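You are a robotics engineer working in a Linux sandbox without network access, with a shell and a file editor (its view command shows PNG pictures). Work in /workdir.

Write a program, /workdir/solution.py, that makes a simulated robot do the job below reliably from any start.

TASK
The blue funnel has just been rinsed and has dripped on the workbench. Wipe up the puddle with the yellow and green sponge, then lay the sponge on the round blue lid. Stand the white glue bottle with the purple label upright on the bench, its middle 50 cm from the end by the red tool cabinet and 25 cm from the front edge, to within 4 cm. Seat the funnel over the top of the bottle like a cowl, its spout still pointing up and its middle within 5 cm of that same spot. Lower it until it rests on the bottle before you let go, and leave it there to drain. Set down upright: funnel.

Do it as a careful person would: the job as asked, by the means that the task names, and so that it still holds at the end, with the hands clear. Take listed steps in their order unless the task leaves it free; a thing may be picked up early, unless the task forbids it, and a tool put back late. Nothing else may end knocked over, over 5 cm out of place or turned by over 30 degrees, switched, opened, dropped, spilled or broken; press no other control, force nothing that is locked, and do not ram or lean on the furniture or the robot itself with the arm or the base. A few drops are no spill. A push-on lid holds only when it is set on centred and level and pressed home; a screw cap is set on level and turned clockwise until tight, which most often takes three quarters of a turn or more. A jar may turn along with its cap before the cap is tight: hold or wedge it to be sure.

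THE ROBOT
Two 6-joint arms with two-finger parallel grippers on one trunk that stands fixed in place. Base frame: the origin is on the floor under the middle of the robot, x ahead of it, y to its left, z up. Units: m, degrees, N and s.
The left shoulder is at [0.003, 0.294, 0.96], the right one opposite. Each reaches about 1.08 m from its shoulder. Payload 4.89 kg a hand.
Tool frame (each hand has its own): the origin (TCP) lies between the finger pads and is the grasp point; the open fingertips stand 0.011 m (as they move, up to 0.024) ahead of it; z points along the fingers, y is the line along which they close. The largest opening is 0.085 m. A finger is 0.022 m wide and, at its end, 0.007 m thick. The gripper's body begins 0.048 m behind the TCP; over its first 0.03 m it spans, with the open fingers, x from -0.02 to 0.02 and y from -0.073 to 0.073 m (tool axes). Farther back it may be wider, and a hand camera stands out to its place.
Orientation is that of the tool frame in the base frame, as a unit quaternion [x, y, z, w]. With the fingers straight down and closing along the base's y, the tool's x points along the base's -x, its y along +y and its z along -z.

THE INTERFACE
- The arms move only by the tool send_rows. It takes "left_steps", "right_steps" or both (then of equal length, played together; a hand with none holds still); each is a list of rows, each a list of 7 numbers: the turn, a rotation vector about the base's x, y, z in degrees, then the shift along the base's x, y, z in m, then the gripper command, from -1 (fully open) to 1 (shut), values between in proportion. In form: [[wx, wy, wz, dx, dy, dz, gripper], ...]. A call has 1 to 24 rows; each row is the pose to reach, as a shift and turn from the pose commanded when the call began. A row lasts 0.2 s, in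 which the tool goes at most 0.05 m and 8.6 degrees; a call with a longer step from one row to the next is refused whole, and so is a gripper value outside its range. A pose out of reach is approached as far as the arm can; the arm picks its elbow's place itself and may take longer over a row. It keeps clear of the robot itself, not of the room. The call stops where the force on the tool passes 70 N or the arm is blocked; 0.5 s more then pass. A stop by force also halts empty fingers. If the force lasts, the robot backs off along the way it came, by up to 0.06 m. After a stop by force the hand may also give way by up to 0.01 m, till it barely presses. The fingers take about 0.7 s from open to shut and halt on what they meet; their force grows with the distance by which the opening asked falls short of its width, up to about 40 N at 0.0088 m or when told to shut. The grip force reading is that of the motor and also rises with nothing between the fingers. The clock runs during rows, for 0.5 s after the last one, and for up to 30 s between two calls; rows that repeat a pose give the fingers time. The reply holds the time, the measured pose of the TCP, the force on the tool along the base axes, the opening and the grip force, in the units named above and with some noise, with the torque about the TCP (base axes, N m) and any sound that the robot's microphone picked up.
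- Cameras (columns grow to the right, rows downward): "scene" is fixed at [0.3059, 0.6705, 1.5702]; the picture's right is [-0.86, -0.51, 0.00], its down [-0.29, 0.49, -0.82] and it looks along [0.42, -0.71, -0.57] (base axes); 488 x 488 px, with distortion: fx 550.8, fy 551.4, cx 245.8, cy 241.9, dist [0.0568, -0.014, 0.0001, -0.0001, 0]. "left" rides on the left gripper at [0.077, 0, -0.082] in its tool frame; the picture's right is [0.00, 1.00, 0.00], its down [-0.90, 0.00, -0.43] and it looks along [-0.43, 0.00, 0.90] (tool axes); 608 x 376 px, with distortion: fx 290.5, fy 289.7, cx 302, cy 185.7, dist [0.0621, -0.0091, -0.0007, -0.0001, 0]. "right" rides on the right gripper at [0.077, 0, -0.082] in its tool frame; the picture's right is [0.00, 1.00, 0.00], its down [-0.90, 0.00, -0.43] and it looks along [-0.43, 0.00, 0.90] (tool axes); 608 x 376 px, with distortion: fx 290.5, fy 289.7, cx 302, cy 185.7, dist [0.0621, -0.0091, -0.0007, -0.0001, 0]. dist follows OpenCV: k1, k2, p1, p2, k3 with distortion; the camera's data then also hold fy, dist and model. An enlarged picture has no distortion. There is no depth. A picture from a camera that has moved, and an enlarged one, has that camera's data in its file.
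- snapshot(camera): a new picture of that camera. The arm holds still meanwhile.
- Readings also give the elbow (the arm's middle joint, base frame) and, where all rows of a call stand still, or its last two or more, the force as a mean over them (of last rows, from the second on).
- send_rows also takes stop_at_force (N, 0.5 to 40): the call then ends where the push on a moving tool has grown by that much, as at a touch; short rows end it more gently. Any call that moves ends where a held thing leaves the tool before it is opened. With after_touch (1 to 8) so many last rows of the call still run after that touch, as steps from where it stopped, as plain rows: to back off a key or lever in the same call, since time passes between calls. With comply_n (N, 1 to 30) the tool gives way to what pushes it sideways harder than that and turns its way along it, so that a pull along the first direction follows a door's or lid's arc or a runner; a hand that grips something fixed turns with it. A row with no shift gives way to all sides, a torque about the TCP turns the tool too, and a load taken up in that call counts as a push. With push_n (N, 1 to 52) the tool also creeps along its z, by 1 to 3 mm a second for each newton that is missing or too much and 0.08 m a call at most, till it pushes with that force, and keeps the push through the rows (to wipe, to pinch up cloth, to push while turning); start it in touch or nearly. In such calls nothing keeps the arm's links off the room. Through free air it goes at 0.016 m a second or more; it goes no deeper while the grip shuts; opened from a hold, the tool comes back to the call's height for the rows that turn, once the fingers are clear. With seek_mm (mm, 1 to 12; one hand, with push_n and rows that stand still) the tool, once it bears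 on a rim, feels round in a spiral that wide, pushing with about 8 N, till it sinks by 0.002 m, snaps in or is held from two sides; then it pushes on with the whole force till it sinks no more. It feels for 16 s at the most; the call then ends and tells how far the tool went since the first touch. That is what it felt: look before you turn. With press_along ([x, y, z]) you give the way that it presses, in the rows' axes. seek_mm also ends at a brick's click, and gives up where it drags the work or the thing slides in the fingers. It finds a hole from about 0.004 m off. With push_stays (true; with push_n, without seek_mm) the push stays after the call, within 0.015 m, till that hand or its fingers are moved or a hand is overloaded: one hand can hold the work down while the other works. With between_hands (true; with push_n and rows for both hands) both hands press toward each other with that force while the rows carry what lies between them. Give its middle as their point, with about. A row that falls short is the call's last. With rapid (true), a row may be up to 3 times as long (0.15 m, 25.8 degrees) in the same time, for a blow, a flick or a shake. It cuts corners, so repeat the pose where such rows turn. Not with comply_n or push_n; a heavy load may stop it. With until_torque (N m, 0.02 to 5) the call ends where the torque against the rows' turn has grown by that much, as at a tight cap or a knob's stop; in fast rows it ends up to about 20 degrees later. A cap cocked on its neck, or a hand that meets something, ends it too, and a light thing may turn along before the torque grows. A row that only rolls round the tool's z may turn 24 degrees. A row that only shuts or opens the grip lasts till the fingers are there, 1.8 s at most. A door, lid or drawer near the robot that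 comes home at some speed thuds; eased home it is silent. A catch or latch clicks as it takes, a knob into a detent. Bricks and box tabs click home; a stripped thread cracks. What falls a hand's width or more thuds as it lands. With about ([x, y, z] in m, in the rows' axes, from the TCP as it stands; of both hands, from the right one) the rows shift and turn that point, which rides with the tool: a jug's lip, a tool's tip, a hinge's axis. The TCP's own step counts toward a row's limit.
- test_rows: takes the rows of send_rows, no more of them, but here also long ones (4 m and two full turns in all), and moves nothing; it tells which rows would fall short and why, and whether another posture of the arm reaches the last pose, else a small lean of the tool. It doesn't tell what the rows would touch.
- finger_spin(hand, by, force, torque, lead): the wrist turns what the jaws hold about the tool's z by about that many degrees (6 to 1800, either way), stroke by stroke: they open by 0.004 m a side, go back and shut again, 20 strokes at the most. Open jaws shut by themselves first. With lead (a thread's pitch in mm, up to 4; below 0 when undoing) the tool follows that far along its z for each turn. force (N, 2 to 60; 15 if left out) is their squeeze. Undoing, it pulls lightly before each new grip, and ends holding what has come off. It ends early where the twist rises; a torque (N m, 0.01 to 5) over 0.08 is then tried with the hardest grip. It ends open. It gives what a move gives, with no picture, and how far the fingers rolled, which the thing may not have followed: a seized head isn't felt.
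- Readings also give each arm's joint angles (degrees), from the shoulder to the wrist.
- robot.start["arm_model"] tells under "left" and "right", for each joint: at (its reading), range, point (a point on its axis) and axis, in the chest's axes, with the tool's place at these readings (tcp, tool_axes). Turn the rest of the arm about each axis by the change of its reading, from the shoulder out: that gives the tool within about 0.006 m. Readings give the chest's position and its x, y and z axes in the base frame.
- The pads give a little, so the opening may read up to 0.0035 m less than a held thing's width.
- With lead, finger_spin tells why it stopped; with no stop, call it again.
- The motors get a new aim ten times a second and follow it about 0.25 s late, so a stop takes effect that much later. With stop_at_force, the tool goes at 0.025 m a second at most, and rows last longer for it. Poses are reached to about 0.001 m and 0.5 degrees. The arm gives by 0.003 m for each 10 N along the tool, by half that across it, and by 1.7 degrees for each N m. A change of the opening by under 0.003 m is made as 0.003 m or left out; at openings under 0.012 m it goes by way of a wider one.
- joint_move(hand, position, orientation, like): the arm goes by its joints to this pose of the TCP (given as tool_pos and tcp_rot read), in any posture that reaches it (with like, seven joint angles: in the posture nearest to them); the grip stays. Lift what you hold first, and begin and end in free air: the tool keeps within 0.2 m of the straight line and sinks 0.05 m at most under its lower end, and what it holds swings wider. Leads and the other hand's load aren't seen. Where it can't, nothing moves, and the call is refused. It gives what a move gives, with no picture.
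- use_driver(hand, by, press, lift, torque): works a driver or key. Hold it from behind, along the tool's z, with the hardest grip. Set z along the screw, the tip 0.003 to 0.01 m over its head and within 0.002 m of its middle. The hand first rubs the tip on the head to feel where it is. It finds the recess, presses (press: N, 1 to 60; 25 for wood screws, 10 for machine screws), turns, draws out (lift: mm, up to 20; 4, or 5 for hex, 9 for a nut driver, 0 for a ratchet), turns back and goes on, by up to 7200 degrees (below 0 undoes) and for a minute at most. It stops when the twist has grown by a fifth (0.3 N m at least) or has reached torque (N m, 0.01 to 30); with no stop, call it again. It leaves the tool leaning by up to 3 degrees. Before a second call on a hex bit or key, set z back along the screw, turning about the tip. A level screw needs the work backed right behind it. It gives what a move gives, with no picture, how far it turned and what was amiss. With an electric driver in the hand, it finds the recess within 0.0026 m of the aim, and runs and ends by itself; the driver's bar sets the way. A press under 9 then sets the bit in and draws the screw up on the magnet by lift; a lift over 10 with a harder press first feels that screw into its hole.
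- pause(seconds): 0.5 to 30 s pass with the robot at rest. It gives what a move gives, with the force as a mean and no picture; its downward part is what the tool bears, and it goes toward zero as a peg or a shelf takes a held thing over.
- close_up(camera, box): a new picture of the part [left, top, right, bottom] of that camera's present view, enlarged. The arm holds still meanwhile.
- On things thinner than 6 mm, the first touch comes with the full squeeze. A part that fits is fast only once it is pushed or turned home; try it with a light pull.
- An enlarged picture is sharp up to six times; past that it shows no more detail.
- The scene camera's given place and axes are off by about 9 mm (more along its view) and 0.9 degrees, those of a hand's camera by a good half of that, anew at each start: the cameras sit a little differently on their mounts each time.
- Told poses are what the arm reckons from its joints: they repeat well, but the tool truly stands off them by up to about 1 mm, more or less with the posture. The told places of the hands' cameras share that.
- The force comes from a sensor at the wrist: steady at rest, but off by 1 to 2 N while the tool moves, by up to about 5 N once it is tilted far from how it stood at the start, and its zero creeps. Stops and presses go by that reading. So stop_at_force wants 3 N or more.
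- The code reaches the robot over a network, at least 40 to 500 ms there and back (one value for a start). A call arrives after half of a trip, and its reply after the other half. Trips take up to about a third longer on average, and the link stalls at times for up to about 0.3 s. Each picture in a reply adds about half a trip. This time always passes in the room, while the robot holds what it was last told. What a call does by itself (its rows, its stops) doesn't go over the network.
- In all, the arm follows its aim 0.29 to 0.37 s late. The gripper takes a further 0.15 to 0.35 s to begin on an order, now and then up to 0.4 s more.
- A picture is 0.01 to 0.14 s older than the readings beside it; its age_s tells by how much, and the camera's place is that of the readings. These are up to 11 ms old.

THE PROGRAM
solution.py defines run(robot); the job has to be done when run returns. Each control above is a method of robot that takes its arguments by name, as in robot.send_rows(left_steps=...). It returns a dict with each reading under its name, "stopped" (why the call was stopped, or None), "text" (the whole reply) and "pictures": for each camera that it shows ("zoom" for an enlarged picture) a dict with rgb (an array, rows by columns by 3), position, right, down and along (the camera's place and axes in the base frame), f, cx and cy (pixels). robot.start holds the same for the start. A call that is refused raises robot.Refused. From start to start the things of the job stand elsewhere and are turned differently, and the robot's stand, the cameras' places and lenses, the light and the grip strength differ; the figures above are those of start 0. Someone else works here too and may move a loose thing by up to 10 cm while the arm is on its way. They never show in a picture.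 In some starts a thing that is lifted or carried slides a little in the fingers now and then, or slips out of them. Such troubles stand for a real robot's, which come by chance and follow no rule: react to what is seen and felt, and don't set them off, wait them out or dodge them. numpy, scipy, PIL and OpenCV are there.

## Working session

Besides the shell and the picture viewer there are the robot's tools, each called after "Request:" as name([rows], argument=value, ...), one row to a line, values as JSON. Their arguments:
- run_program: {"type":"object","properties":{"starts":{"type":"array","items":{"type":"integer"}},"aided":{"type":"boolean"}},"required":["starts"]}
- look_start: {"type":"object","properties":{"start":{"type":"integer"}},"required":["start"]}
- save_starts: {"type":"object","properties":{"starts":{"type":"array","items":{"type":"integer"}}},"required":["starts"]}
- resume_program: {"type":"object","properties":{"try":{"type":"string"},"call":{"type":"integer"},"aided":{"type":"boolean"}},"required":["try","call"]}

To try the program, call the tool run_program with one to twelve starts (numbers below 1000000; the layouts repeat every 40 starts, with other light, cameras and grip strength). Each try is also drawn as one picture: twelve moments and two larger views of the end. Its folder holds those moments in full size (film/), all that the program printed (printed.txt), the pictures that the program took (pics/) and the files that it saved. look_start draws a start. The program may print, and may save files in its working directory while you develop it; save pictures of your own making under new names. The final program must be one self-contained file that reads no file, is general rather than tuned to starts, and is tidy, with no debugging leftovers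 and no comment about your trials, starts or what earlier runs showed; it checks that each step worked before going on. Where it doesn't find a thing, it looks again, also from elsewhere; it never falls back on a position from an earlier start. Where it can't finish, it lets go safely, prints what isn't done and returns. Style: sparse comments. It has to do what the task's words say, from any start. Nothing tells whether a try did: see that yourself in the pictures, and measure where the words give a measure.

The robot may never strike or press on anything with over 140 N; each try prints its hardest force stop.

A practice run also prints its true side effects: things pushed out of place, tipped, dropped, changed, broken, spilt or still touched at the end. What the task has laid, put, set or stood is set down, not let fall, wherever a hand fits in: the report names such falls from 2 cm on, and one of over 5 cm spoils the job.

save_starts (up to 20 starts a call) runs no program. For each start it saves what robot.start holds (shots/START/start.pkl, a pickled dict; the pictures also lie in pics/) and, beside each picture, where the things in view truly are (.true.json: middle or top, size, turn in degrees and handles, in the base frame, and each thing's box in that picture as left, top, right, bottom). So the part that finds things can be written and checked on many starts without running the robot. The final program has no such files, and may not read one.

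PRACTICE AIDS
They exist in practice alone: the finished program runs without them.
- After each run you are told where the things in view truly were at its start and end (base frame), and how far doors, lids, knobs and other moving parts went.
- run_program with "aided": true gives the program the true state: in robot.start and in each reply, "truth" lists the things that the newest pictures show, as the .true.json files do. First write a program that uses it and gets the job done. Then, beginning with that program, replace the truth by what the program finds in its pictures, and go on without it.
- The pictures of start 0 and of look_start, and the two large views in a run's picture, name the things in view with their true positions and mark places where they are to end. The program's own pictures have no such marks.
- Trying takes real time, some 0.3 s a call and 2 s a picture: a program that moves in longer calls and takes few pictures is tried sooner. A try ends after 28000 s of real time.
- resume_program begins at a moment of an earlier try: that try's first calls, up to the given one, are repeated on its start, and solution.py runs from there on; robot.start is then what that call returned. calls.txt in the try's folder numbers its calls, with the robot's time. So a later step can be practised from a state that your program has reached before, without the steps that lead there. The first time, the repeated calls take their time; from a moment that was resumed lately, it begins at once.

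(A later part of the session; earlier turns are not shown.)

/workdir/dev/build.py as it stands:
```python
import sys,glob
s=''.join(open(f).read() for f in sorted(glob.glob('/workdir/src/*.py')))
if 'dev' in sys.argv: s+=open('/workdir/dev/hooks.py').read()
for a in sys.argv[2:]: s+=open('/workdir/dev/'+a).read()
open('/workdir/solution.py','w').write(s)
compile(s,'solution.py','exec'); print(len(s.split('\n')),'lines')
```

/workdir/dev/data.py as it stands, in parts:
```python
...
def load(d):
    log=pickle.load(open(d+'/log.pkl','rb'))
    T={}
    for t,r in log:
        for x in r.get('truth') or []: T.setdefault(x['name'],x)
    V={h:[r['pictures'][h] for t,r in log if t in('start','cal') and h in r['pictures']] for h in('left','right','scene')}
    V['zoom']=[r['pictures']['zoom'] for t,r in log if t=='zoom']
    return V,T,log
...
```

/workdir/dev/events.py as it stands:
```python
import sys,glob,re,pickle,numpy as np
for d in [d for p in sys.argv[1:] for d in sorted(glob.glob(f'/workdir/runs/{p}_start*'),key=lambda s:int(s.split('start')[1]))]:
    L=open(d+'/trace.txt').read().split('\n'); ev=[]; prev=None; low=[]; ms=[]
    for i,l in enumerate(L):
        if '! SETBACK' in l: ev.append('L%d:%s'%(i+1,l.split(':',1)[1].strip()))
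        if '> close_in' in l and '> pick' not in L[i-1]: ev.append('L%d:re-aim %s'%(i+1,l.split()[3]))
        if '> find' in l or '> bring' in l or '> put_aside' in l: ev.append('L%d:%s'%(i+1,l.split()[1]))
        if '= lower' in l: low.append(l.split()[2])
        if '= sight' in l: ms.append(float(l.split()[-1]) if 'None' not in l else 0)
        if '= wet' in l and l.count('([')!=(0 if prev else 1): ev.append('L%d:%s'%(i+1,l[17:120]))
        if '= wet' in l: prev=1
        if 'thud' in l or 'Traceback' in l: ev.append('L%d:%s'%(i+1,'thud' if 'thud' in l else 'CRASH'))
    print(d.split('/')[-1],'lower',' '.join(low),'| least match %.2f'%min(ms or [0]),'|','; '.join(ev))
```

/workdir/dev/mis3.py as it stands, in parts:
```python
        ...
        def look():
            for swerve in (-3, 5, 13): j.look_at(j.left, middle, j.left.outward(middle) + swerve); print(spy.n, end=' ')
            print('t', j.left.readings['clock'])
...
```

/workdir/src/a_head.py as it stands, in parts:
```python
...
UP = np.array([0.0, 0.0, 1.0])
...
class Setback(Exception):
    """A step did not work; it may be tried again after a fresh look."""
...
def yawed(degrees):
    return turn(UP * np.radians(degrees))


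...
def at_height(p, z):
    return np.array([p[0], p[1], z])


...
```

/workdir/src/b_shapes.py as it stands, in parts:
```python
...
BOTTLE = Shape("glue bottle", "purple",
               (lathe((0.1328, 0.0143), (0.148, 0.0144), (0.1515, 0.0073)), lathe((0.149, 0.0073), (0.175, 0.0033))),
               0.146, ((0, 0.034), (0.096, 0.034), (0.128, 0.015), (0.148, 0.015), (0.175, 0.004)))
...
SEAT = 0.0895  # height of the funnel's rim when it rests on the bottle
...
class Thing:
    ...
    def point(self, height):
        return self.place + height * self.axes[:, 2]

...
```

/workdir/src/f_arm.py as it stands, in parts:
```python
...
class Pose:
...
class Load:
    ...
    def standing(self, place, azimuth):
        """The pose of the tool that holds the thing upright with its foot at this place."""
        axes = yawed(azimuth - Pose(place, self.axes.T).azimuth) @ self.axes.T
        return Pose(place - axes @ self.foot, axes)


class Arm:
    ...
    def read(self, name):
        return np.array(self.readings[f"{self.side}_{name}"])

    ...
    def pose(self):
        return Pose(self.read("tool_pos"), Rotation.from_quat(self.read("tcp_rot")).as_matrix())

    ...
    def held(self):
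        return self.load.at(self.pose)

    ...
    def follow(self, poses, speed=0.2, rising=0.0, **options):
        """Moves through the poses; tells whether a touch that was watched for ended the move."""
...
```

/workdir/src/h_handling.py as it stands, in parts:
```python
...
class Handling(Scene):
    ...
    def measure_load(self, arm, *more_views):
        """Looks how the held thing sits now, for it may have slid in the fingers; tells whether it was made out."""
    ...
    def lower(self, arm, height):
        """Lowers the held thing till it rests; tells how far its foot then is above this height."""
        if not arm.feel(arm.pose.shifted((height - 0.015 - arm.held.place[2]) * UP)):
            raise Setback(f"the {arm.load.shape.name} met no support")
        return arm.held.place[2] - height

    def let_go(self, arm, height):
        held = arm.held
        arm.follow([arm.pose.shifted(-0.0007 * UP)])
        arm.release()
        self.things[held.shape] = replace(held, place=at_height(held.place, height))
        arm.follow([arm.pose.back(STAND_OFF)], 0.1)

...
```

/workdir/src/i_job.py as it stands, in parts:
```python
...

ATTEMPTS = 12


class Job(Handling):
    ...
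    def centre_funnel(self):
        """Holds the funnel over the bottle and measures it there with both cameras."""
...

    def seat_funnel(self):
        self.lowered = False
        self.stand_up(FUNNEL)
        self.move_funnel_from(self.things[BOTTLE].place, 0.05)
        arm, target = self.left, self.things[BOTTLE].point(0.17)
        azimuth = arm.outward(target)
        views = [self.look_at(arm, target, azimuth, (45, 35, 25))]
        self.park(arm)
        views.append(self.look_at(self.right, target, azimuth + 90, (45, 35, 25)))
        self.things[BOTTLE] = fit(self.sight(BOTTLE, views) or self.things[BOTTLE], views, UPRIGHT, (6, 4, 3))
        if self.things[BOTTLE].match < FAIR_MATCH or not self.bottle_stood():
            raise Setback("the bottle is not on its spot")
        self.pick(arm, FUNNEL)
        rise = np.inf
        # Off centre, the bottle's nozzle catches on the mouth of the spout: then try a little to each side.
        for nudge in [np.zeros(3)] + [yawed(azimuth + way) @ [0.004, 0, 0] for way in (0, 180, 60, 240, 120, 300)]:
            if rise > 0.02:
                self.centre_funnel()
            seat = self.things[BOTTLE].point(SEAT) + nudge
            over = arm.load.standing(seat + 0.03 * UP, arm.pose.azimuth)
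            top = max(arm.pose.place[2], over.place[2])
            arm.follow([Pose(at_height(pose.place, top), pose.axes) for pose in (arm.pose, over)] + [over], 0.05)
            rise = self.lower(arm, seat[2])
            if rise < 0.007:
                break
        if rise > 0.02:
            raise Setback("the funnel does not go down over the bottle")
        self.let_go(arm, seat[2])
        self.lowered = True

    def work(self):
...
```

View /workdir/runs/018_start56/film.png

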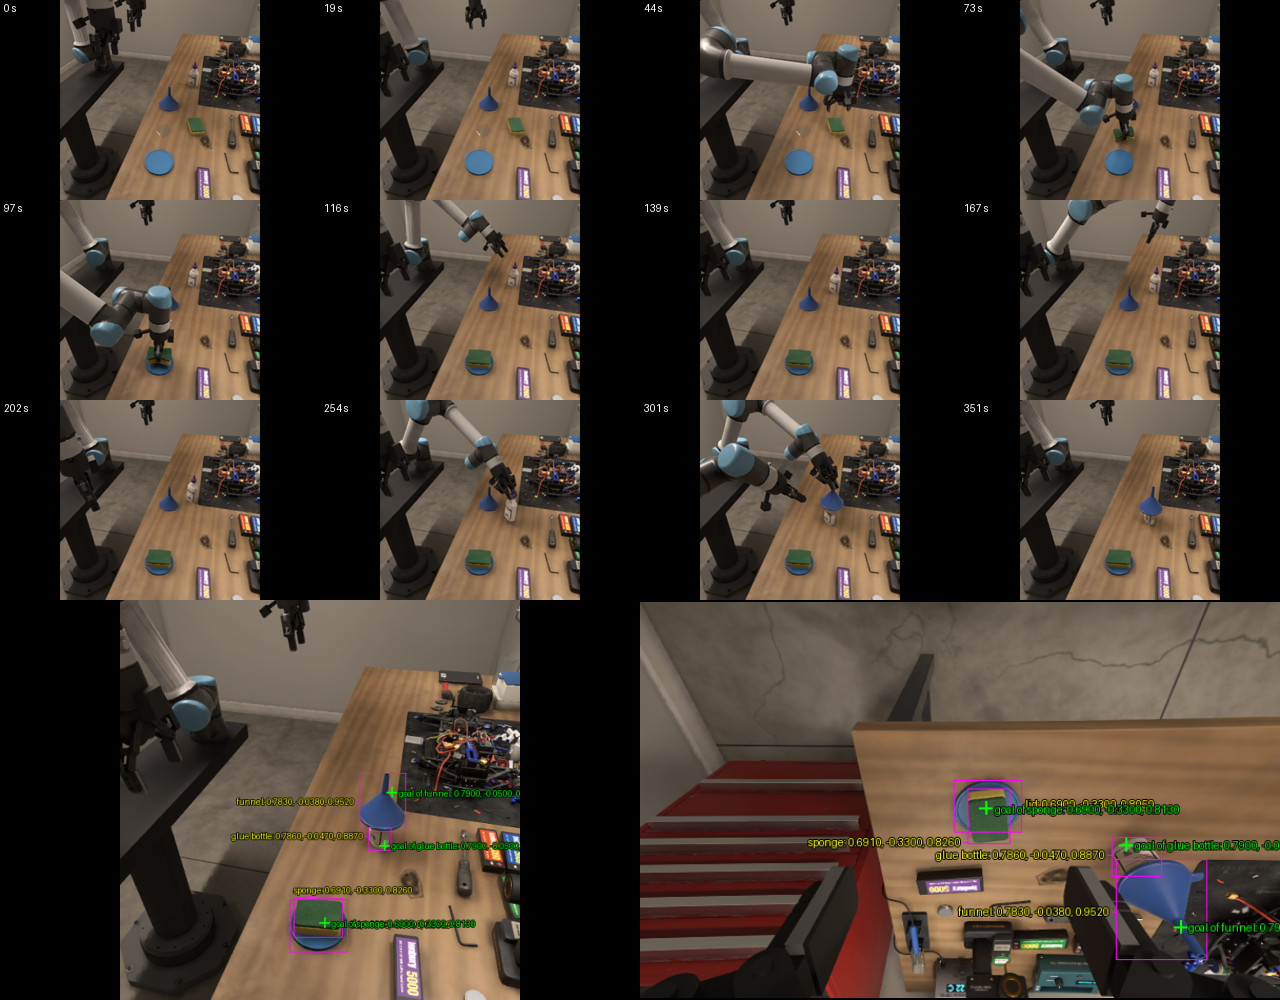

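```bash
cd /workdir && awk '/> seat_funnel/{f=1} f' runs/018_start45/trace.txt | cut -c1-260 | head -90
```

```text
   > seat_funnel
   > stand_up funnel
 67  140.6 l 7 [581.9, 85.2, 1092.3] F [1.8, 0.0, -0.6] w 0.0851 0.0 | S[692,-331,826] G[787,-46,887]0 F[605,166,862]0 
 68 snap left
 69  143.9 l 11 [450.1, 378.9, 1180.5] F [0.5, -0.6, 0.1] w 0.0851 0.0 | S[692,-331,826] G[787,-46,887]0 F[605,166,862]0 
 70  147.2 r 12 [655.5, -254.0, 1092.5] F [-1.5, 2.4, 0.1] w 0.0851 0.1 | S[692,-331,826] G[787,-46,887]0 F[605,166,862]0 
 71 snap right
   = sight glue bottle [785.3, -45.7, 799.8] tilt 0.2 m 0.80
   > pick left funnel
   > close_in left funnel 
 72  150.6 l 11 [530.5, 196.8, 968.7] F [1.4, 0.2, -0.7] w 0.0851 0.1 | S[692,-331,826] G[787,-46,887]0 F[605,166,862]0 
 73 snap left
   = sight funnel [595.0, 165.8, 799.8] tilt 0.0 m 0.88
 74  153.9 l 11 [563.6, 181.2, 932.5] F [0.9, 0.2, -0.6] w 0.0851 0.1 | S[692,-331,826] G[787,-46,887]0 F[605,166,862]0 
 75 snap left
   = sight funnel [595.4, 165.7, 799.8] tilt 0.0 m 0.85
 76  157.1 l 10 [595.1, 165.5, 897.9] F [1.7, 0.7, -0.3] w 0.0851 0.0 | S[692,-331,826] G[787,-46,887]0 F[605,166,862]0 
 77 snap left
   = sight funnel [595.0, 165.8, 799.6] tilt 0.0 m 0.87
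 78  158.5 l 1 [594.8, 166.4, 897.9] F [1.2, 0.0, -0.4] w 0.0851 0.0 | S[692,-331,826] G[787,-46,887]0 F[605,166,862]0 
 79  160.7 l 3 [594.9, 166.4, 898.0] F [1.7, 0.4, -0.2] w 0.0177 32.0 | S[692,-331,826] G[787,-46,887]0 F[605,166,863]0 
   > carry left [ 0.786 -0.046  0.889]
 80  166.5 l 24 [699.5, 60.1, 1040.9] F [1.1, 0.3, -1.3] w 0.0177 31.7 | S[692,-331,826] G[787,-46,887]0 F[710,58,1006]0 
 81  167.7 l 2 [699.9, 60.0, 1098.3] F [1.7, 0.6, -1.3] w 0.0177 31.5 | S[692,-331,826] G[787,-46,887]0 F[710,58,1063]0 
 82 snap left
   = measure_load True ['funnel [699.9, 57.8, 999.0] tilt 5.5 m 0.00']
 83  171.3 l 12 [776.8, -39.7, 1099.1] F [1.6, 0.9, -1.0] w 0.0177 31.4 | S[692,-331,826] G[787,-46,887]0 F[790,-43,1065]6 
 84 snap right
 85 snap left
   = measure_load True ['funnel [783.3, -43.8, 999.7] tilt 4.6 m 0.00']
   = sight glue bottle [784.1, -46.5, 799.9] tilt 0.2 m 0.73
 86  175.0 l 11 [785.8, -45.7, 1019.1] F [1.8, 0.8, -0.2] w 0.0163 31.9 | S[692,-331,826] G[787,-46,887]0 F[796,-48,975]6 
 87  177.0 l 9 [786.3, -45.9, 999.3] F [2.1, 0.4, -0.6] w 0.0163 32.4 | S[692,-331,826] G[787,-45,888]1 F[796,-47,955]5 stopped in row 6 (left hand): the force on the tool changed by as much as was asked; the c
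 88  178.3 l 6 [786.4, -45.8, 999.2] F [1.6, 0.5, 0.4] w 0.0163 32.2 | S[692,-331,826] G[786,-45,888]1 F[796,-47,955]5 stopped in row 2 (left hand): the force on the tool changed by as much as was asked; the c
   = lower 10.0 mm
 89  180.0 l 4 [789.0, -47.5, 1019.0] F [1.4, 0.6, -1.1] w 0.0163 31.9 | S[692,-331,826] G[787,-46,887]0 F[798,-49,975]5 
 90  181.9 l 9 [788.6, -47.3, 998.6] F [1.4, 0.1, -0.7] w 0.0163 31.9 | S[692,-331,826] G[787,-46,887]0 F[797,-49,954]3 stopped in row 6 (left hand): the force on the tool changed by as much as was asked; the c
 91  183.1 l 5 [788.9, -47.8, 997.9] F [1.7, 0.3, -0.3] w 0.0163 31.5 | S[692,-331,826] G[787,-46,888]0 F[797,-48,953]2 stopped in row 3 (left hand): the force on the tool changed by as much as was asked; the c
   = lower 8.7 mm
 92  185.0 l 5 [783.2, -42.9, 1019.8] F [1.9, 0.0, -1.0] w 0.0163 32.2 | S[692,-331,826] G[787,-46,887]0 F[791,-44,975]1 
 93  186.6 l 10 [783.6, -43.2, 1010.3] F [1.5, 0.6, 0.3] w 0.0163 32.4 | S[692,-331,826] G[786,-44,888]2 F[792,-44,966]2 stopped in row 4 (left hand): the force on the tool changed by as much as was asked; the c
 94  187.7 l 8 [782.9, -43.4, 1010.1] F [2.1, 0.7, 0.0] w 0.0163 31.4 | S[692,-331,826] G[785,-44,888]2 F[791,-45,966]3 stopped in row 2 (left hand): the force on the tool changed by as much as was asked; the c
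   = lower 20.9 mm
   > carry left [ 0.786 -0.046  0.889]
 95  189.2 l 3 [781.7, -43.1, 1099.2] F [2.0, 0.7, -1.4] w 0.0163 31.9 | S[692,-331,826] G[787,-46,888]0 F[791,-44,1055]3 
 96 snap left
   = measure_load True ['funnel [780.2, -42.7, 992.5] tilt 2.2 m 0.00']
 97  191.1 l 3 [783.7, -44.4, 1107.6] F [1.7, 0.6, -1.3] w 0.0163 31.8 | S[692,-331,826] G[787,-46,888]0 F[794,-46,1064]5 
 98 snap right
 99 snap left
   = measure_load True ['funnel [787.4, -47.1, 999.0] tilt 4.5 m 0.00']
   = sight glue bottle [784.4, -46.7, 799.9] tilt 0.2 m 0.82
100  194.6 l 10 [792.7, -46.0, 1027.7] F [1.8, 0.1, -0.7] w 0.0163 32.2 | S[692,-331,826] G[787,-46,888]0 F[800,-46,983]1 
101  196.5 l 9 [792.3, -46.7, 1009.5] F [1.3, 0.0, -0.1] w 0.0163 31.7 | S[692,-331,826] G[787,-46,888]0 F[799,-47,965]1 stopped in row 6 (left hand): the force on the tool changed by as much as was asked; the c
102  197.7 l 6 [792.1, -46.8, 1009.3] F [1.1, 0.1, -0.4] w 0.0163 31.6 | S[692,-331,826] G[787,-46,888]0 F[799,-47,965]1 stopped in row 3 (left hand): the force on the tool changed by as much as was asked; the c
   = lower 11.2 mm
103  199.3 l 4 [785.3, -49.6, 1028.7] F [2.0, 0.4, -1.1] w 0.0163 31.5 | S[692,-331,826] G[787,-46,887]0 F[792,-49,984]1 
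104  201.3 l 10 [785.5, -49.5, 1010.4] F [2.6, 0.5, 0.8] w 0.0163 31.9 | S[692,-331,826] G[787,-46,888]0 F[793,-49,965]3 stopped in row 6 (left hand): the force on the tool changed by as much as was asked; the c
105  202.5 l 6 [785.7, -49.5, 1010.3] F [2.2, 0.7, 0.0] w 0.0163 31.6 | S[692,-331,826] G[787,-46,888]0 F[793,-49,965]3 stopped in row 2 (left hand): the force on the tool changed by as much as was asked; the c
   = lower 12.3 mm
106  204.1 l 4 [789.0, -44.2, 1028.8] F [1.5, -0.3, -1.0] w 0.0156 32.3 | S[692,-331,826] G[787,-46,887]0 F[796,-43,978]5 
107  205.8 l 10 [788.9, -44.4, 1016.8] F [1.5, 0.7, 0.9] w 0.0156 32.3 | S[692,-331,826] G[787,-44,888]1 F[796,-44,966]5 stopped in row 5 (left hand): the force on the tool changed by as much as was asked; the c
108  207.0 l 7 [788.7, -44.4, 1016.6] F [1.9, 0.3, 0.0] w 0.0156 31.2 | S[692,-331,826] G[787,-44,888]1 F[796,-44,966]6 stopped in row 3 (left hand): the force on the tool changed by as much as was asked; the c
   = lower 18.6 mm
109  208.6 l 4 [788.3, -51.6, 1028.0] F [1.4, 0.9, -1.0] w 0.0156 32.2 | S[692,-331,826] G[787,-46,887]0 F[795,-51,978]6 
110  210.3 l 9 [788.7, -51.8, 1016.3] F [1.5, 0.6, -0.7] w 0.0156 32.2 | S[692,-331,826] G[787,-46,888]0 F[796,-51,966]6 stopped in row 5 (left hand): the force on the tool changed by as much as was asked; the c
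111  211.5 l 7 [788.8, -51.7, 1016.2] F [1.4, 0.6, -0.2] w 0.0156 31.5 | S[692,-331,826] G[787,-46,887]0 F[796,-51,966]6 stopped in row 3 (left hand): the force on the tool changed by as much as was asked; the c
   = lower 18.2 mm
   > let_go left 
112  212.6 l 1 [788.6, -51.7, 1016.2] F [1.6, 0.6, 1.4] w 0.0156 31.4 | S[692,-331,826] G[787,-46,887]0 F[796,-51,966]6 
113  215.0 l 3 [788.2, -51.1, 1015.8] F [1.7, 0.6, -0.5] w 0.0851 0.1 | S[692,-331,826] G[787,-46,887]0 F[797,-47,952]0 
114  216.9 l 5 [728.9, -15.5, 1087.6] F [1.8, 0.3, -0.9] w 0.0851 0.1 | S[692,-331,826] G[787,-46,887]0 F[797,-47,952]0 
   > free_hands
115  220.7 l 15 [450.0, 379.6, 1180.6] F [1.2, -0.2, 0.2] w 0.0851 0.0 | S[692,-331,826] G[787,-46,887]0 F[797,-47,952]0 
116  224.0 r 12 [449.9, -379.9, 1180.3] F [0.2, 0.2, 0.0] w 0.0851 0.0 | S[692,-331,826] G[787,-46,887]0 F[797,-47,952]0 
   > take_stock
117  226.1 r 6 [500.0, -400.1, 1150.0] F [-0.6, 0.7, 0.1] w 0.0851 0.1 | S[692,-331,826] G[787,-46,887]0 F[797,-47,952]0 
118 snap right
119  229.6 r 12 [620.1, -219.1, 1149.8] F [0.6, 0.1, -0.4] w 0.0851 0.1 | S[692,-331,826] G[787,-46,887]0 F[797,-47,952]0 
120 snap right
121  232.5 r 9 [499.6, -250.8, 1099.7] F [-0.2, 0.7, 0.6] w 0.0851 0.1 | S[692,-331,826] G[787,-46,887]0 F[797,-47,952]0 
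122 snap right
123  235.3 r 8 [720.2, -249.9, 1140.4] F [0.6, 0.5, -0.2] w 0.0851 0.1 | S[692,-331,826] G[787,-46,887]0 F[797,-47,952]0 
124 snap right
125  238.1 r 8 [450.1, -379.5, 1179.8] F [0.6, 0.3, 0.4] w 0.0851 0.0 | S[692,-331,826] G[787,-46,887]0 F[797,-47,952]0 
126  240.2 l 6 [500.4, 400.4, 1149.4] F [0.0, 0.0, 0.1] w 0.0851 0.0 | S[692,-331,826] G[787,-46,887]0 F[797,-47,952]0 
127 snap left
128  243.7 l 12 [619.7, 219.5, 1150.4] F [-0.6, -0.2, -0.1] w 0.0851 0.2 | S[692,-331,826] G[787,-46,887]0 F[797,-47,952]0 
129 snap left
130  246.7 l 9 [499.6, 250.4, 1100.2] F [1.6, 0.0, 0.5] w 0.0851 0.1 | S[692,-331,826] G[787,-46,887]0 F[797,-47,952]0 
```

```bash
cd /workdir && cp -r src src_bak_018 && python - <<'E'
p='src/i_job.py'; s=open(p).read()
old=s[s.index("        rise = np.inf\n"):s.index("        self.lowered = True\n")]
new='''        rise = np.inf
        # Off centre, the bottle's nozzle catches on the mouth of the spout: then try a little to each side.
        nudges = [yawed(azimuth + way) @ [0.004, 0, 0] for way in (0, 180, 60, 240, 120, 300)]
        for nudge in (0, 0, *nudges, 0):
            if rise > 0.02:
                self.centre_funnel()
            rise = self.lower_funnel(self.things[BOTTLE].point(SEAT) + nudge)
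            if rise < SEAT_PLAY:
                break
        if rise > 0.02:
            raise Setback("the funnel does not go down over the bottle")
        self.let_go(arm, self.bench.level + SEAT)
'''
s=s.replace(old,new)
s=s.replace('''    def seat_funnel(self):
''','''    def lower_funnel(self, seat):
        """Lowers the funnel till it rests on the bottle; tells how far it then is above its seat."""
        arm = self.left
        over = arm.load.standing(seat + 0.03 * UP, arm.pose.azimuth)
        top = max(arm.pose.place[2], over.place[2])
        arm.follow([Pose(at_height(pose.place, top), pose.axes) for pose in (arm.pose, over)] + [over], 0.05)
        if self.lower(arm, seat[2]) >= SEAT_PLAY:
            self.measure_load(arm, self.right.look())
        return arm.held.place[2] - seat[2]

    def seat_funnel(self):
''')
s=s.replace("ATTEMPTS = 12\n","ATTEMPTS = 12\nSEAT_PLAY = 0.007\n")
open(p,'w').write(s)
E
python dev/build.py dev; grep -l "" runs/0*/trace.txt | wc -l; for f in runs/01[0-8]_*/trace.txt; do n=$(awk '/> seat_funnel/{f=1} f' $f | grep -c "= lower"); if [ $n -gt 1 ]; then echo $f $n; fi; done
```

```text
1391 lines
73
runs/010_start6/trace.txt 4
runs/013_start15/trace.txt 4
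runs/014_start15/trace.txt 6
runs/014_start19/trace.txt 2
runs/018_start45/trace.txt 7
```

View /workdir/dev/m.png

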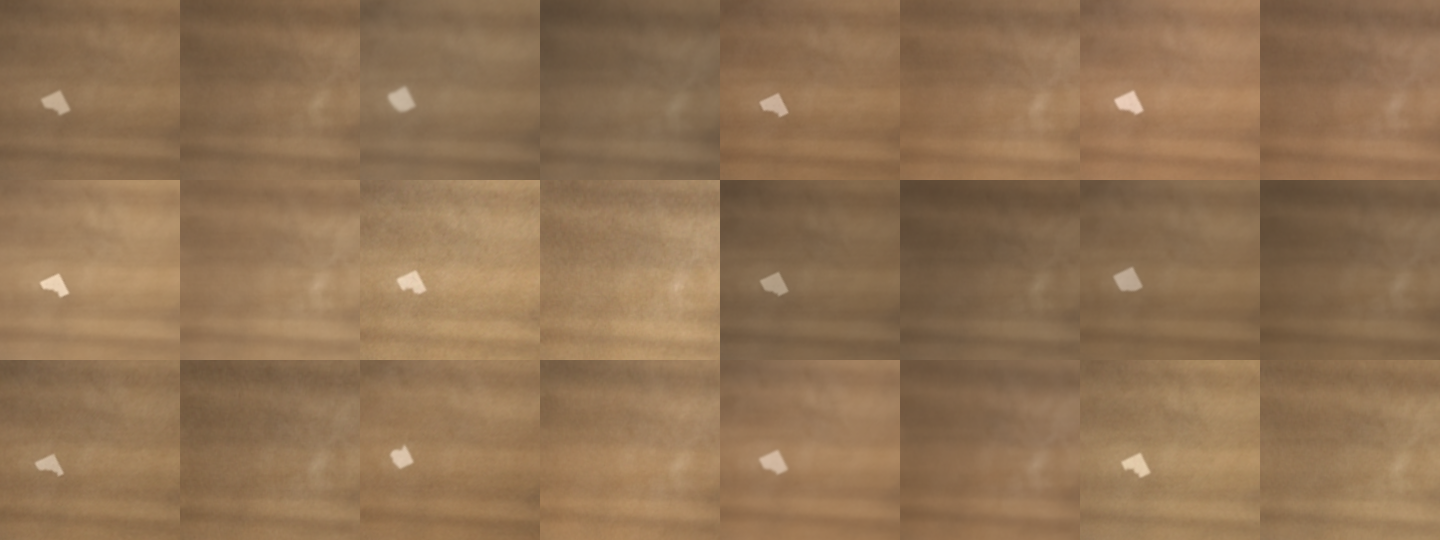

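Request:
run_program(starts=[45,6,15,19,85,86,95,99,58,59,80,81], aided=true)

```text
start 45: the program ran to its end; ended at 220 s after 111 calls; force stops 0; side effects: none; picture: runs/019_start45/film.png
truly, at the start (base frame, m): sponge middle [0.873, -0.082, 0.816]; lid middle [0.69, -0.33, 0.805], turned -90.0 degrees; glue bottle middle [0.626, 0.317, 0.887], turned -155.0 degrees; arms' mounting strip top [0.675, 0.45, 0.8], turned -90.0 degrees; funnel middle [0.605, 0.166, 0.862], turned -7.0 degrees
truly, at the end (base frame, m): sponge middle [0.692, -0.33, 0.826]; lid middle [0.69, -0.33, 0.805], turned -90.0 degrees; glue bottle middle [0.787, -0.045, 0.887], turned -178.0 degrees; arms' mounting strip top [0.675, 0.45, 0.8], turned -90.0 degrees; funnel middle [0.796, -0.048, 0.952], turned -15.0 degrees
truly, parts that move: steering wheel turns from -35 (shut) to 35 (open) degrees: -0 at the start, -0 to -0 on the way, -0 at the end; transmitter power switch slides from 0 (shut) to 8 (open) mm: 0 at the start, 0 to 0 on the way, 0 at the end; throttle trigger slides from 0 (shut) to 12 (open) mm: -0 at the start, -0 to -0 on the way, -0 at the end; front right wheel hub turns from 0 (shut) to 360 (open) degrees: 0 at the start, 0 to 0 on the way, 0 at the end; front outer door latch turns from 0 (shut) to 90 (open) degrees: 0 at the start, 0 to 0 on the way, 0 at the end
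Done: the puddle is wiped up, the sponge is on the lid and the funnel sits on the bottle.

start 6: the program ran to its end; ended at 238 s after 110 calls; force stops 0; side effects: none; picture: runs/019_start6/film.png
truly, at the start (base frame, m): sponge middle [0.901, -0.31, 0.816]; lid middle [0.74, -0.38, 0.805], turned -90.0 degrees; glue bottle middle [0.747, 0.258, 0.887], turned 131.0 degrees; arms' mounting strip top [0.725, 0.4, 0.8], turned -90.0 degrees; funnel middle [0.695, -0.025, 0.862], turned -35.0 degrees
truly, at the end (base frame, m): sponge middle [0.739, -0.381, 0.826]; lid middle [0.741, -0.38, 0.805], turned -90.0 degrees; glue bottle middle [0.84, -0.099, 0.887], turned 110.0 degrees; arms' mounting strip top [0.725, 0.4, 0.8], turned -90.0 degrees; funnel middle [0.848, -0.104, 0.952], turned -34.0 degrees
truly, parts that move: steering wheel turns from -35 (shut) to 35 (open) degrees: -0 at the start, -0 to -0 on the way, -0 at the end; transmitter power switch slides from 0 (shut) to 8 (open) mm: 0 at the start, 0 to 0 on the way, 0 at the end; front right wheel hub turns from 0 (shut) to 360 (open) degrees: 0 at the start, 0 to 0 on the way, 0 at the end; throttle trigger slides from 0 (shut) to 12 (open) mm: -0 at the start, -0 to -0 on the way, -0 at the end; outer battery door turns from 0 (shut) to 90 (open) degrees: 90 at the start, 90 to 90 on the way, 90 at the end; front outer door latch turns from 0 (shut) to 90 (open) degrees: 0 at the start, 0 to 0 on the way, 0 at the end
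Done: the puddle is wiped up, the sponge is on the lid and the funnel sits on the bottle.

start 15: the program ran to its end; ended at 207 s after 109 calls; force stops 0; side effects: none; picture: runs/019_start15/film.png
truly, at the start (base frame, m): sponge middle [0.792, -0.114, 0.816]; lid middle [0.64, -0.38, 0.805], turned -90.0 degrees; glue bottle middle [0.639, 0.254, 0.887], turned -161.0 degrees; arms' mounting strip top [0.625, 0.4, 0.8], turned -90.0 degrees; funnel middle [0.644, 0.101, 0.862], turned 61.0 degrees
truly, at the end (base frame, m): sponge middle [0.64, -0.382, 0.826]; lid middle [0.64, -0.38, 0.805], turned -90.0 degrees; glue bottle middle [0.738, -0.1, 0.887], turned 177.0 degrees; arms' mounting strip top [0.625, 0.4, 0.8], turned -90.0 degrees; funnel middle [0.744, -0.092, 0.952], turned 53.0 degrees
truly, parts that move: steering wheel turns from -35 (shut) to 35 (open) degrees: -0 at the start, -0 to -0 on the way, -0 at the end; transmitter power switch slides from 0 (shut) to 8 (open) mm: 0 at the start, 0 to 0 on the way, 0 at the end; throttle trigger slides from 0 (shut) to 12 (open) mm: -0 at the start, -0 to -0 on the way, -0 at the end; front right wheel hub turns from 0 (shut) to 360 (open) degrees: 0 at the start, 0 to 0 on the way, 0 at the end; front outer door latch turns from 0 (shut) to 90 (open) degrees: 0 at the start, 0 to 0 on the way, 0 at the end; outer battery door turns from 0 (shut) to 90 (open) degrees: 90 at the start, 90 to 90 on the way, 90 at the end
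Done: the puddle is wiped up, the sponge is on the lid and the funnel sits on the bottle.

start 19: the program ran to its end; ended at 208 s after 110 calls; force stops 0; side effects: none; picture: runs/019_start19/film.png
truly, at the start (base frame, m): sponge middle [0.765, -0.077, 0.816]; lid middle [0.64, -0.33, 0.805], turned -90.0 degrees; glue bottle middle [0.621, 0.311, 0.887], turned 179.0 degrees; arms' mounting strip top [0.625, 0.45, 0.8], turned -90.0 degrees; funnel middle [0.591, 0.047, 0.862], turned 148.0 degrees
truly, at the end (base frame, m): sponge middle [0.64, -0.332, 0.826]; lid middle [0.64, -0.33, 0.805], turned -90.0 degrees; glue bottle middle [0.737, -0.049, 0.887], turned 170.0 degrees; arms' mounting strip top [0.625, 0.45, 0.8], turned -90.0 degrees; funnel middle [0.728, -0.044, 0.952], turned 148.0 degrees
truly, parts that move: steering wheel turns from -35 (shut) to 35 (open) degrees: -0 at the start, -0 to -0 on the way, -0 at the end; transmitter power switch slides from 0 (shut) to 8 (open) mm: 0 at the start, 0 to 0 on the way, 0 at the end; throttle trigger slides from 0 (shut) to 12 (open) mm: -0 at the start, -0 to -0 on the way, -0 at the end; front right wheel hub turns from 0 (shut) to 360 (open) degrees: 0 at the start, 0 to 0 on the way, 0 at the end; front outer door latch turns from 0 (shut) to 90 (open) degrees: 0 at the start, 0 to 0 on the way, 0 at the end
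Done: the puddle is wiped up, the sponge is on the lid and the funnel sits on the bottle.

start 85: the program ran to its end; ended at 222 s after 111 calls; force stops 0; side effects: none; picture: runs/019_start85/film.png
truly, at the start (base frame, m): sponge middle [0.873, -0.082, 0.816]; lid middle [0.69, -0.33, 0.805], turned -90.0 degrees; glue bottle middle [0.626, 0.317, 0.887], turned -155.0 degrees; arms' mounting strip top [0.675, 0.45, 0.8], turned -90.0 degrees; funnel middle [0.605, 0.166, 0.862], turned -7.0 degrees
truly, at the end (base frame, m): sponge middle [0.689, -0.332, 0.826]; lid middle [0.69, -0.33, 0.805], turned -90.0 degrees; glue bottle middle [0.787, -0.044, 0.887], turned -177.0 degrees; arms' mounting strip top [0.675, 0.45, 0.8], turned -90.0 degrees; funnel middle [0.797, -0.046, 0.952], turned -15.0 degrees
truly, parts that move: steering wheel turns from -35 (shut) to 35 (open) degrees: -0 at the start, -0 to -0 on the way, -0 at the end; throttle trigger slides from 0 (shut) to 12 (open) mm: -0 at the start, -0 to -0 on the way, -0 at the end; front right wheel hub turns from 0 (shut) to 360 (open) degrees: 0 at the start, 0 to 0 on the way, 0 at the end; front outer door latch turns from 0 (shut) to 90 (open) degrees: 0 at the start, 0 to 0 on the way, 0 at the end; outer battery door turns from 0 (shut) to 90 (open) degrees: 90 at the start, 90 to 90 on the way, 90 at the end; transmitter power switch slides from 0 (shut) to 8 (open) mm: 0 at the start, 0 to 0 on the way, 0 at the end
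Done: the puddle is wiped up, the sponge is on the lid and the funnel sits on the bottle.

start 86: the program ran to its end; ended at 255 s after 140 calls; force stops 0; side effects: none; picture: runs/019_start86/film.png
truly, at the start (base frame, m): sponge middle [0.901, -0.31, 0.816]; lid middle [0.74, -0.38, 0.805], turned -90.0 degrees; glue bottle middle [0.747, 0.258, 0.887], turned 131.0 degrees; arms' mounting strip top [0.725, 0.4, 0.8], turned -90.0 degrees; funnel middle [0.695, -0.025, 0.862], turned -35.0 degrees
truly, at the end (base frame, m): sponge middle [0.74, -0.379, 0.826]; lid middle [0.74, -0.38, 0.805], turned -90.0 degrees; glue bottle middle [0.841, -0.104, 0.887], turned 111.0 degrees; arms' mounting strip top [0.725, 0.4, 0.8], turned -90.0 degrees; funnel middle [0.85, -0.109, 0.952], turned -27.0 degrees
truly, parts that move: steering wheel turns from -35 (shut) to 35 (open) degrees: -0 at the start, -0 to -0 on the way, -0 at the end; front right wheel hub turns from 0 (shut) to 360 (open) degrees: 0 at the start, 0 to 0 on the way, 0 at the end; throttle trigger slides from 0 (shut) to 12 (open) mm: -0 at the start, -0 to -0 on the way, -0 at the end; outer battery door turns from 0 (shut) to 90 (open) degrees: 90 at the start, 90 to 90 on the way, 90 at the end; front outer door latch turns from 0 (shut) to 90 (open) degrees: 0 at the start, 0 to 0 on the way, 0 at the end; transmitter power switch slides from 0 (shut) to 8 (open) mm: 0 at the start, 0 to 0 on the way, 0 at the end
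Setback: the glue bottle is not in the fingers.
Done: the puddle is wiped up, the sponge is on the lid and the funnel sits on the bottle.

start 95: the program ran to its end; ended at 223 s after 110 calls; force stops 0; side effects: none; picture: runs/019_start95/film.png
truly, at the start (base frame, m): sponge middle [0.792, -0.114, 0.816]; lid middle [0.64, -0.38, 0.805], turned -90.0 degrees; glue bottle middle [0.639, 0.254, 0.887], turned -161.0 degrees; arms' mounting strip top [0.625, 0.4, 0.8], turned -90.0 degrees; funnel middle [0.644, 0.101, 0.862], turned 61.0 degrees
truly, at the end (base frame, m): sponge middle [0.642, -0.38, 0.826]; lid middle [0.64, -0.38, 0.805], turned -90.0 degrees; glue bottle middle [0.739, -0.098, 0.887], turned 177.0 degrees; arms' mounting strip top [0.625, 0.4, 0.8], turned -90.0 degrees; funnel middle [0.745, -0.09, 0.952], turned 54.0 degrees
truly, parts that move: steering wheel turns from -35 (shut) to 35 (open) degrees: -0 at the start, -0 to -0 on the way, -0 at the end; transmitter power switch slides from 0 (shut) to 8 (open) mm: 0 at the start, 0 to 0 on the way, 0 at the end; throttle trigger slides from 0 (shut) to 12 (open) mm: -0 at the start, -0 to -0 on the way, -0 at the end; front right wheel hub turns from 0 (shut) to 360 (open) degrees: 0 at the start, 0 to 0 on the way, 0 at the end; front outer door latch turns from 0 (shut) to 90 (open) degrees: 0 at the start, 0 to 0 on the way, 0 at the end
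Done: the puddle is wiped up, the sponge is on the lid and the funnel sits on the bottle.

start 99: the program ran to its end; ended at 204 s after 110 calls; force stops 0; side effects: none; picture: runs/019_start99/film.png
truly, at the start (base frame, m): sponge middle [0.765, -0.077, 0.816]; lid middle [0.64, -0.33, 0.805], turned -90.0 degrees; glue bottle middle [0.621, 0.311, 0.887], turned 179.0 degrees; arms' mounting strip top [0.625, 0.45, 0.8], turned -90.0 degrees; funnel middle [0.591, 0.047, 0.862], turned 148.0 degrees
truly, at the end (base frame, m): sponge middle [0.64, -0.333, 0.826]; lid middle [0.64, -0.33, 0.805], turned -90.0 degrees; glue bottle middle [0.739, -0.05, 0.887], turned 170.0 degrees; arms' mounting strip top [0.625, 0.45, 0.8], turned -90.0 degrees; funnel middle [0.731, -0.045, 0.952], turned 150.0 degrees
truly, parts that move: steering wheel turns from -35 (shut) to 35 (open) degrees: -0 at the start, -0 to -0 on the way, -0 at the end; transmitter power switch slides from 0 (shut) to 8 (open) mm: 0 at the start, 0 to 0 on the way, 0 at the end; throttle trigger slides from 0 (shut) to 12 (open) mm: -0 at the start, -0 to -0 on the way, -0 at the end; front right wheel hub turns from 0 (shut) to 360 (open) degrees: 0 at the start, 0 to 0 on the way, 0 at the end; front outer door latch turns from 0 (shut) to 90 (open) degrees: 0 at the start, 0 to 0 on the way, 0 at the end
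Done: the puddle is wiped up, the sponge is on the lid and the funnel sits on the bottle.

start 58: the program ran to its end; ended at 243 s after 124 calls; force stops 0; side effects: none; picture: runs/019_start58/film.png
truly, at the start (base frame, m): sponge middle [0.819, -0.005, 0.816]; lid middle [0.69, -0.33, 0.805], turned -90.0 degrees; glue bottle middle [0.779, 0.33, 0.887], turned -165.0 degrees; arms' mounting strip top [0.675, 0.45, 0.8], turned -90.0 degrees; funnel middle [0.642, 0.127, 0.862], turned 27.0 degrees
truly, at the end (base frame, m): sponge middle [0.692, -0.33, 0.826]; lid middle [0.69, -0.33, 0.805], turned -90.0 degrees; glue bottle middle [0.782, -0.027, 0.887], turned 177.0 degrees; arms' mounting strip top [0.675, 0.45, 0.8], turned -90.0 degrees; funnel middle [0.792, -0.023, 0.952], turned 22.0 degrees
truly, parts that move: steering wheel turns from -35 (shut) to 35 (open) degrees: -0 at the start, -0 to -0 on the way, -0 at the end; transmitter power switch slides from 0 (shut) to 8 (open) mm: 0 at the start, 0 to 0 on the way, 0 at the end; throttle trigger slides from 0 (shut) to 12 (open) mm: -0 at the start, -0 to -0 on the way, -0 at the end; front right wheel hub turns from 0 (shut) to 360 (open) degrees: 0 at the start, 0 to 0 on the way, 0 at the end; front outer door latch turns from 0 (shut) to 90 (open) degrees: 0 at the start, 0 to 0 on the way, 0 at the end
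Setback: the glue bottle is not in the fingers.
Done: the puddle is wiped up, the sponge is on the lid and the funnel sits on the bottle.

start 59: the program ran to its end; ended at 128 s after 64 calls; force stops 0; side effects: sponge was laid on the spill, not wiped over it; picture: runs/019_start59/film.png
truly, at the start (base frame, m): sponge middle [0.765, -0.077, 0.816]; lid middle [0.64, -0.33, 0.805], turned -90.0 degrees; glue bottle middle [0.621, 0.311, 0.887], turned 179.0 degrees; arms' mounting strip top [0.625, 0.45, 0.8], turned -90.0 degrees; funnel middle [0.591, 0.047, 0.862], turned 148.0 degrees
truly, at the end (base frame, m): sponge middle [0.765, -0.077, 0.816]; lid middle [0.64, -0.33, 0.805], turned -90.0 degrees; glue bottle middle [0.621, 0.311, 0.887], turned 179.0 degrees; arms' mounting strip top [0.625, 0.45, 0.8], turned -90.0 degrees; funnel middle [0.591, 0.047, 0.862], turned 148.0 degrees
truly, parts that move: steering wheel turns from -35 (shut) to 35 (open) degrees: -0 at the start, -0 to -0 on the way, -0 at the end; transmitter power switch slides from 0 (shut) to 8 (open) mm: 0 at the start, 0 to 0 on the way, 0 at the end; throttle trigger slides from 0 (shut) to 12 (open) mm: -0 at the start, -0 to -0 on the way, -0 at the end; front right wheel hub turns from 0 (shut) to 360 (open) degrees: 0 at the start, 0 to 0 on the way, 0 at the end; front outer door latch turns from 0 (shut) to 90 (open) degrees: 0 at the start, 0 to 0 on the way, 0 at the end; rear outer door latch turns from 0 (shut) to 90 (open) degrees: 0 at the start, 0 to 0 on the way, 0 at the end; rear right wheel hub turns from 0 (shut) to 360 (open) degrees: 0 at the start, 0 to 0 on the way, 0 at the end
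Setback: the edges of the bench are not in sight.
Setback: the edges of the bench are not in sight.
Not done: wiping up the puddle; laying the sponge on the lid; standing the bottle on its spot; seating the funnel

start 80: the program ran to its end; ended at 267 s after 146 calls; force stops 0; side effects: none; picture: runs/019_start80/film.png
truly, at the start (base frame, m): sponge middle [0.86, -0.125, 0.816]; lid middle [0.69, -0.33, 0.805], turned -90.0 degrees; glue bottle middle [0.78, 0.336, 0.887], turned -71.0 degrees; arms' mounting strip top [0.675, 0.45, 0.8], turned -90.0 degrees; funnel middle [0.764, 0.13, 0.862], turned 84.0 degrees
truly, at the end (base frame, m): sponge middle [0.69, -0.331, 0.826]; lid middle [0.69, -0.33, 0.805], turned -90.0 degrees; glue bottle middle [0.785, -0.048, 0.887], turned -96.0 degrees; arms' mounting strip top [0.675, 0.45, 0.8], turned -90.0 degrees; funnel middle [0.787, -0.038, 0.952], turned 81.0 degrees
truly, parts that move: steering wheel turns from -35 (shut) to 35 (open) degrees: -0 at the start, -0 to -0 on the way, -0 at the end; transmitter power switch slides from 0 (shut) to 8 (open) mm: 0 at the start, 0 to 0 on the way, 0 at the end; throttle trigger slides from 0 (shut) to 12 (open) mm: -0 at the start, -0 to -0 on the way, -0 at the end; front right wheel hub turns from 0 (shut) to 360 (open) degrees: 0 at the start, 0 to 0 on the way, 0 at the end; front outer door latch turns from 0 (shut) to 90 (open) degrees: 0 at the start, 0 to 0 on the way, 0 at the end
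Setback: the funnel is not in the fingers.
Done: the puddle is wiped up, the sponge is on the lid and the funnel sits on the bottle.

start 81: the program ran to its end; ended at 224 s after 111 calls; force stops 0; side effects: none; picture: runs/019_start81/film.png
truly, at the start (base frame, m): sponge middle [0.803, -0.09, 0.816]; lid middle [0.64, -0.38, 0.805], turned -90.0 degrees; glue bottle middle [0.569, 0.252, 0.887], turned 44.0 degrees; arms' mounting strip top [0.625, 0.4, 0.8], turned -90.0 degrees; funnel middle [0.627, 0.083, 0.862], turned -61.0 degrees
truly, at the end (base frame, m): sponge middle [0.64, -0.381, 0.826]; lid middle [0.64, -0.38, 0.805], turned -90.0 degrees; glue bottle middle [0.729, -0.097, 0.887], turned 25.0 degrees; arms' mounting strip top [0.625, 0.4, 0.8], turned -90.0 degrees; funnel middle [0.732, -0.107, 0.952], turned -75.0 degrees
truly, parts that move: steering wheel turns from -35 (shut) to 35 (open) degrees: -0 at the start, -0 to -0 on the way, -0 at the end; transmitter power switch slides from 0 (shut) to 8 (open) mm: 0 at the start, 0 to 0 on the way, 0 at the end; throttle trigger slides from 0 (shut) to 12 (open) mm: -0 at the start, -0 to -0 on the way, -0 at the end; front right wheel hub turns from 0 (shut) to 360 (open) degrees: 0 at the start, 0 to 0 on the way, 0 at the end; front outer door latch turns from 0 (shut) to 90 (open) degrees: 0 at the start, 0 to 0 on the way, 0 at the end; outer battery door turns from 0 (shut) to 90 (open) degrees: 90 at the start, 90 to 90 on the way, 90 at the end
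Done: the puddle is wiped up, the sponge is on the lid and the funnel sits on the bottle.
```

```bash
cd /workdir && python dev/events.py 019; cat dev/t7.py; ls runs/019_start59/pics | head -40; python - <<'E'
import glob,cv2,numpy as np
fs=sorted(glob.glob('/workdir/runs/019_start59/pics/*.png'))
fs=[f for f in fs if 'scene' not in f][:16]
ims=[cv2.resize(cv2.imread(f),(456,282)) for f in fs]
while len(ims)%4: ims.append(ims[0]*0)
cv2.imwrite('/workdir/dev/m.png',np.vstack([np.hstack(ims[i:i+4]) for i in range(0,len(ims),4)]))
E
```

```text
019_start6 lower 5.1 3.6 -1.3 -1.3 | least match 0.59 | 
019_start15 lower 5.3 5.5 0.3 -0.6 | least match 0.60 | 
019_start19 lower 5.0 4.5 0.7 0.4 | least match 0.61 | 
019_start45 lower 4.2 3.8 0.7 -0.8 | least match 0.62 | L20:[([0.669, -0.146], 1109), ([1.018, -0.02], 23)]
019_start58 lower 2.1 2.3 -0.8 | least match 0.62 | L86:the glue bottle is not in the fingers
019_start59 lower  | least match 0.00 | L20:the edges of the bench are not in sight; L35:the edges of the bench are not in sight; L56:the edges of the bench are not in sight; L71:the edges of the bench are not in sight
019_start80 lower 4.6 5.3 7.6 -1.7 | least match 0.59 | L119:the funnel is not in the fingers
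019_start81 lower 4.3 5.6 0.4 -0.5 | least match 0.58 | L20:[([0.62, -0.195], 1127), ([1.139, -0.147], 125), ([0.968, -0.084], 24)]
019_start85 lower 3.1 2.6 0.5 -0.5 | least match 0.63 | 
019_start86 lower 5.2 6.8 0.3 1.1 | least match 0.62 | L86:the glue bottle is not in the fingers
019_start95 lower 3.1 2.5 0.1 -0.4 | least match 0.60 | L20:[([0.62, -0.196], 1086), ([1.078, -0.133], 28)]
019_start99 lower 4.9 5.5 0.7 -0.9 | least match 0.61 | L20:[([0.62, -0.147], 1091), ([0.97, -0.0], 25), ([1.138, -0.084], 40)]
exec(open('/workdir/dev/rep.py').read())
import sys
def first_views(d):
    V,arms,L=replay(d,only=set(range(0,19)))
    for a in arms.values(): a.mount_error=np.zeros(6)
    vs=list(V.values())
    for v in vs: v.remount()
    return vs,arms,L
for d in [d for p in sys.argv[1:] for d in dirs(p)]:
    vs,arms,L=first_views(d); T=vs[-1].T; t0=time.time()
    s=Scene.__new__(Scene); s.arms=list(arms.values()); s.bench=None
    try: s.first_reading(vs)
    except Setback as e: print(d,e); continue
    out=[]
    for sh in (LID,SPONGE,BOTTLE,FUNNEL):
        t=s.things.get(sh)
        out.append('%s %.2f'%(np.round((t.place-true(T,sh).place)[:2]*1000,1),match(t,vs)) if t else 'MISSING')
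    print(d[-11:],*out,'z %.1f'%(s.bench.level*1000-800),'spot',(s.bench.spot-true(T,LID).place-[0.1,0.28,0])[:2]*1000,'pud',len(s.puddle),'t%.1f'%(time.time()-t0))
000_left.json
000_left.png
000_right.json
000_right.png
000_scene.json
000_scene.png
002_right.json
002_right.png
005_right.json
005_right.png
007_right.json
007_right.png
010_right.json
010_right.png
013_left.json
013_left.png
016_left.json
016_left.png
019_left.json
019_left.png
021_left.json
021_left.png
026_right.json
026_right.png
028_right.json
028_right.png
031_right.json
031_right.png
035_left.json
035_left.png
037_left.json
037_left.png
040_left.json
040_left.png
044_right.json
044_right.png
046_right.json
046_right.png
049_right.json
049_right.png
```

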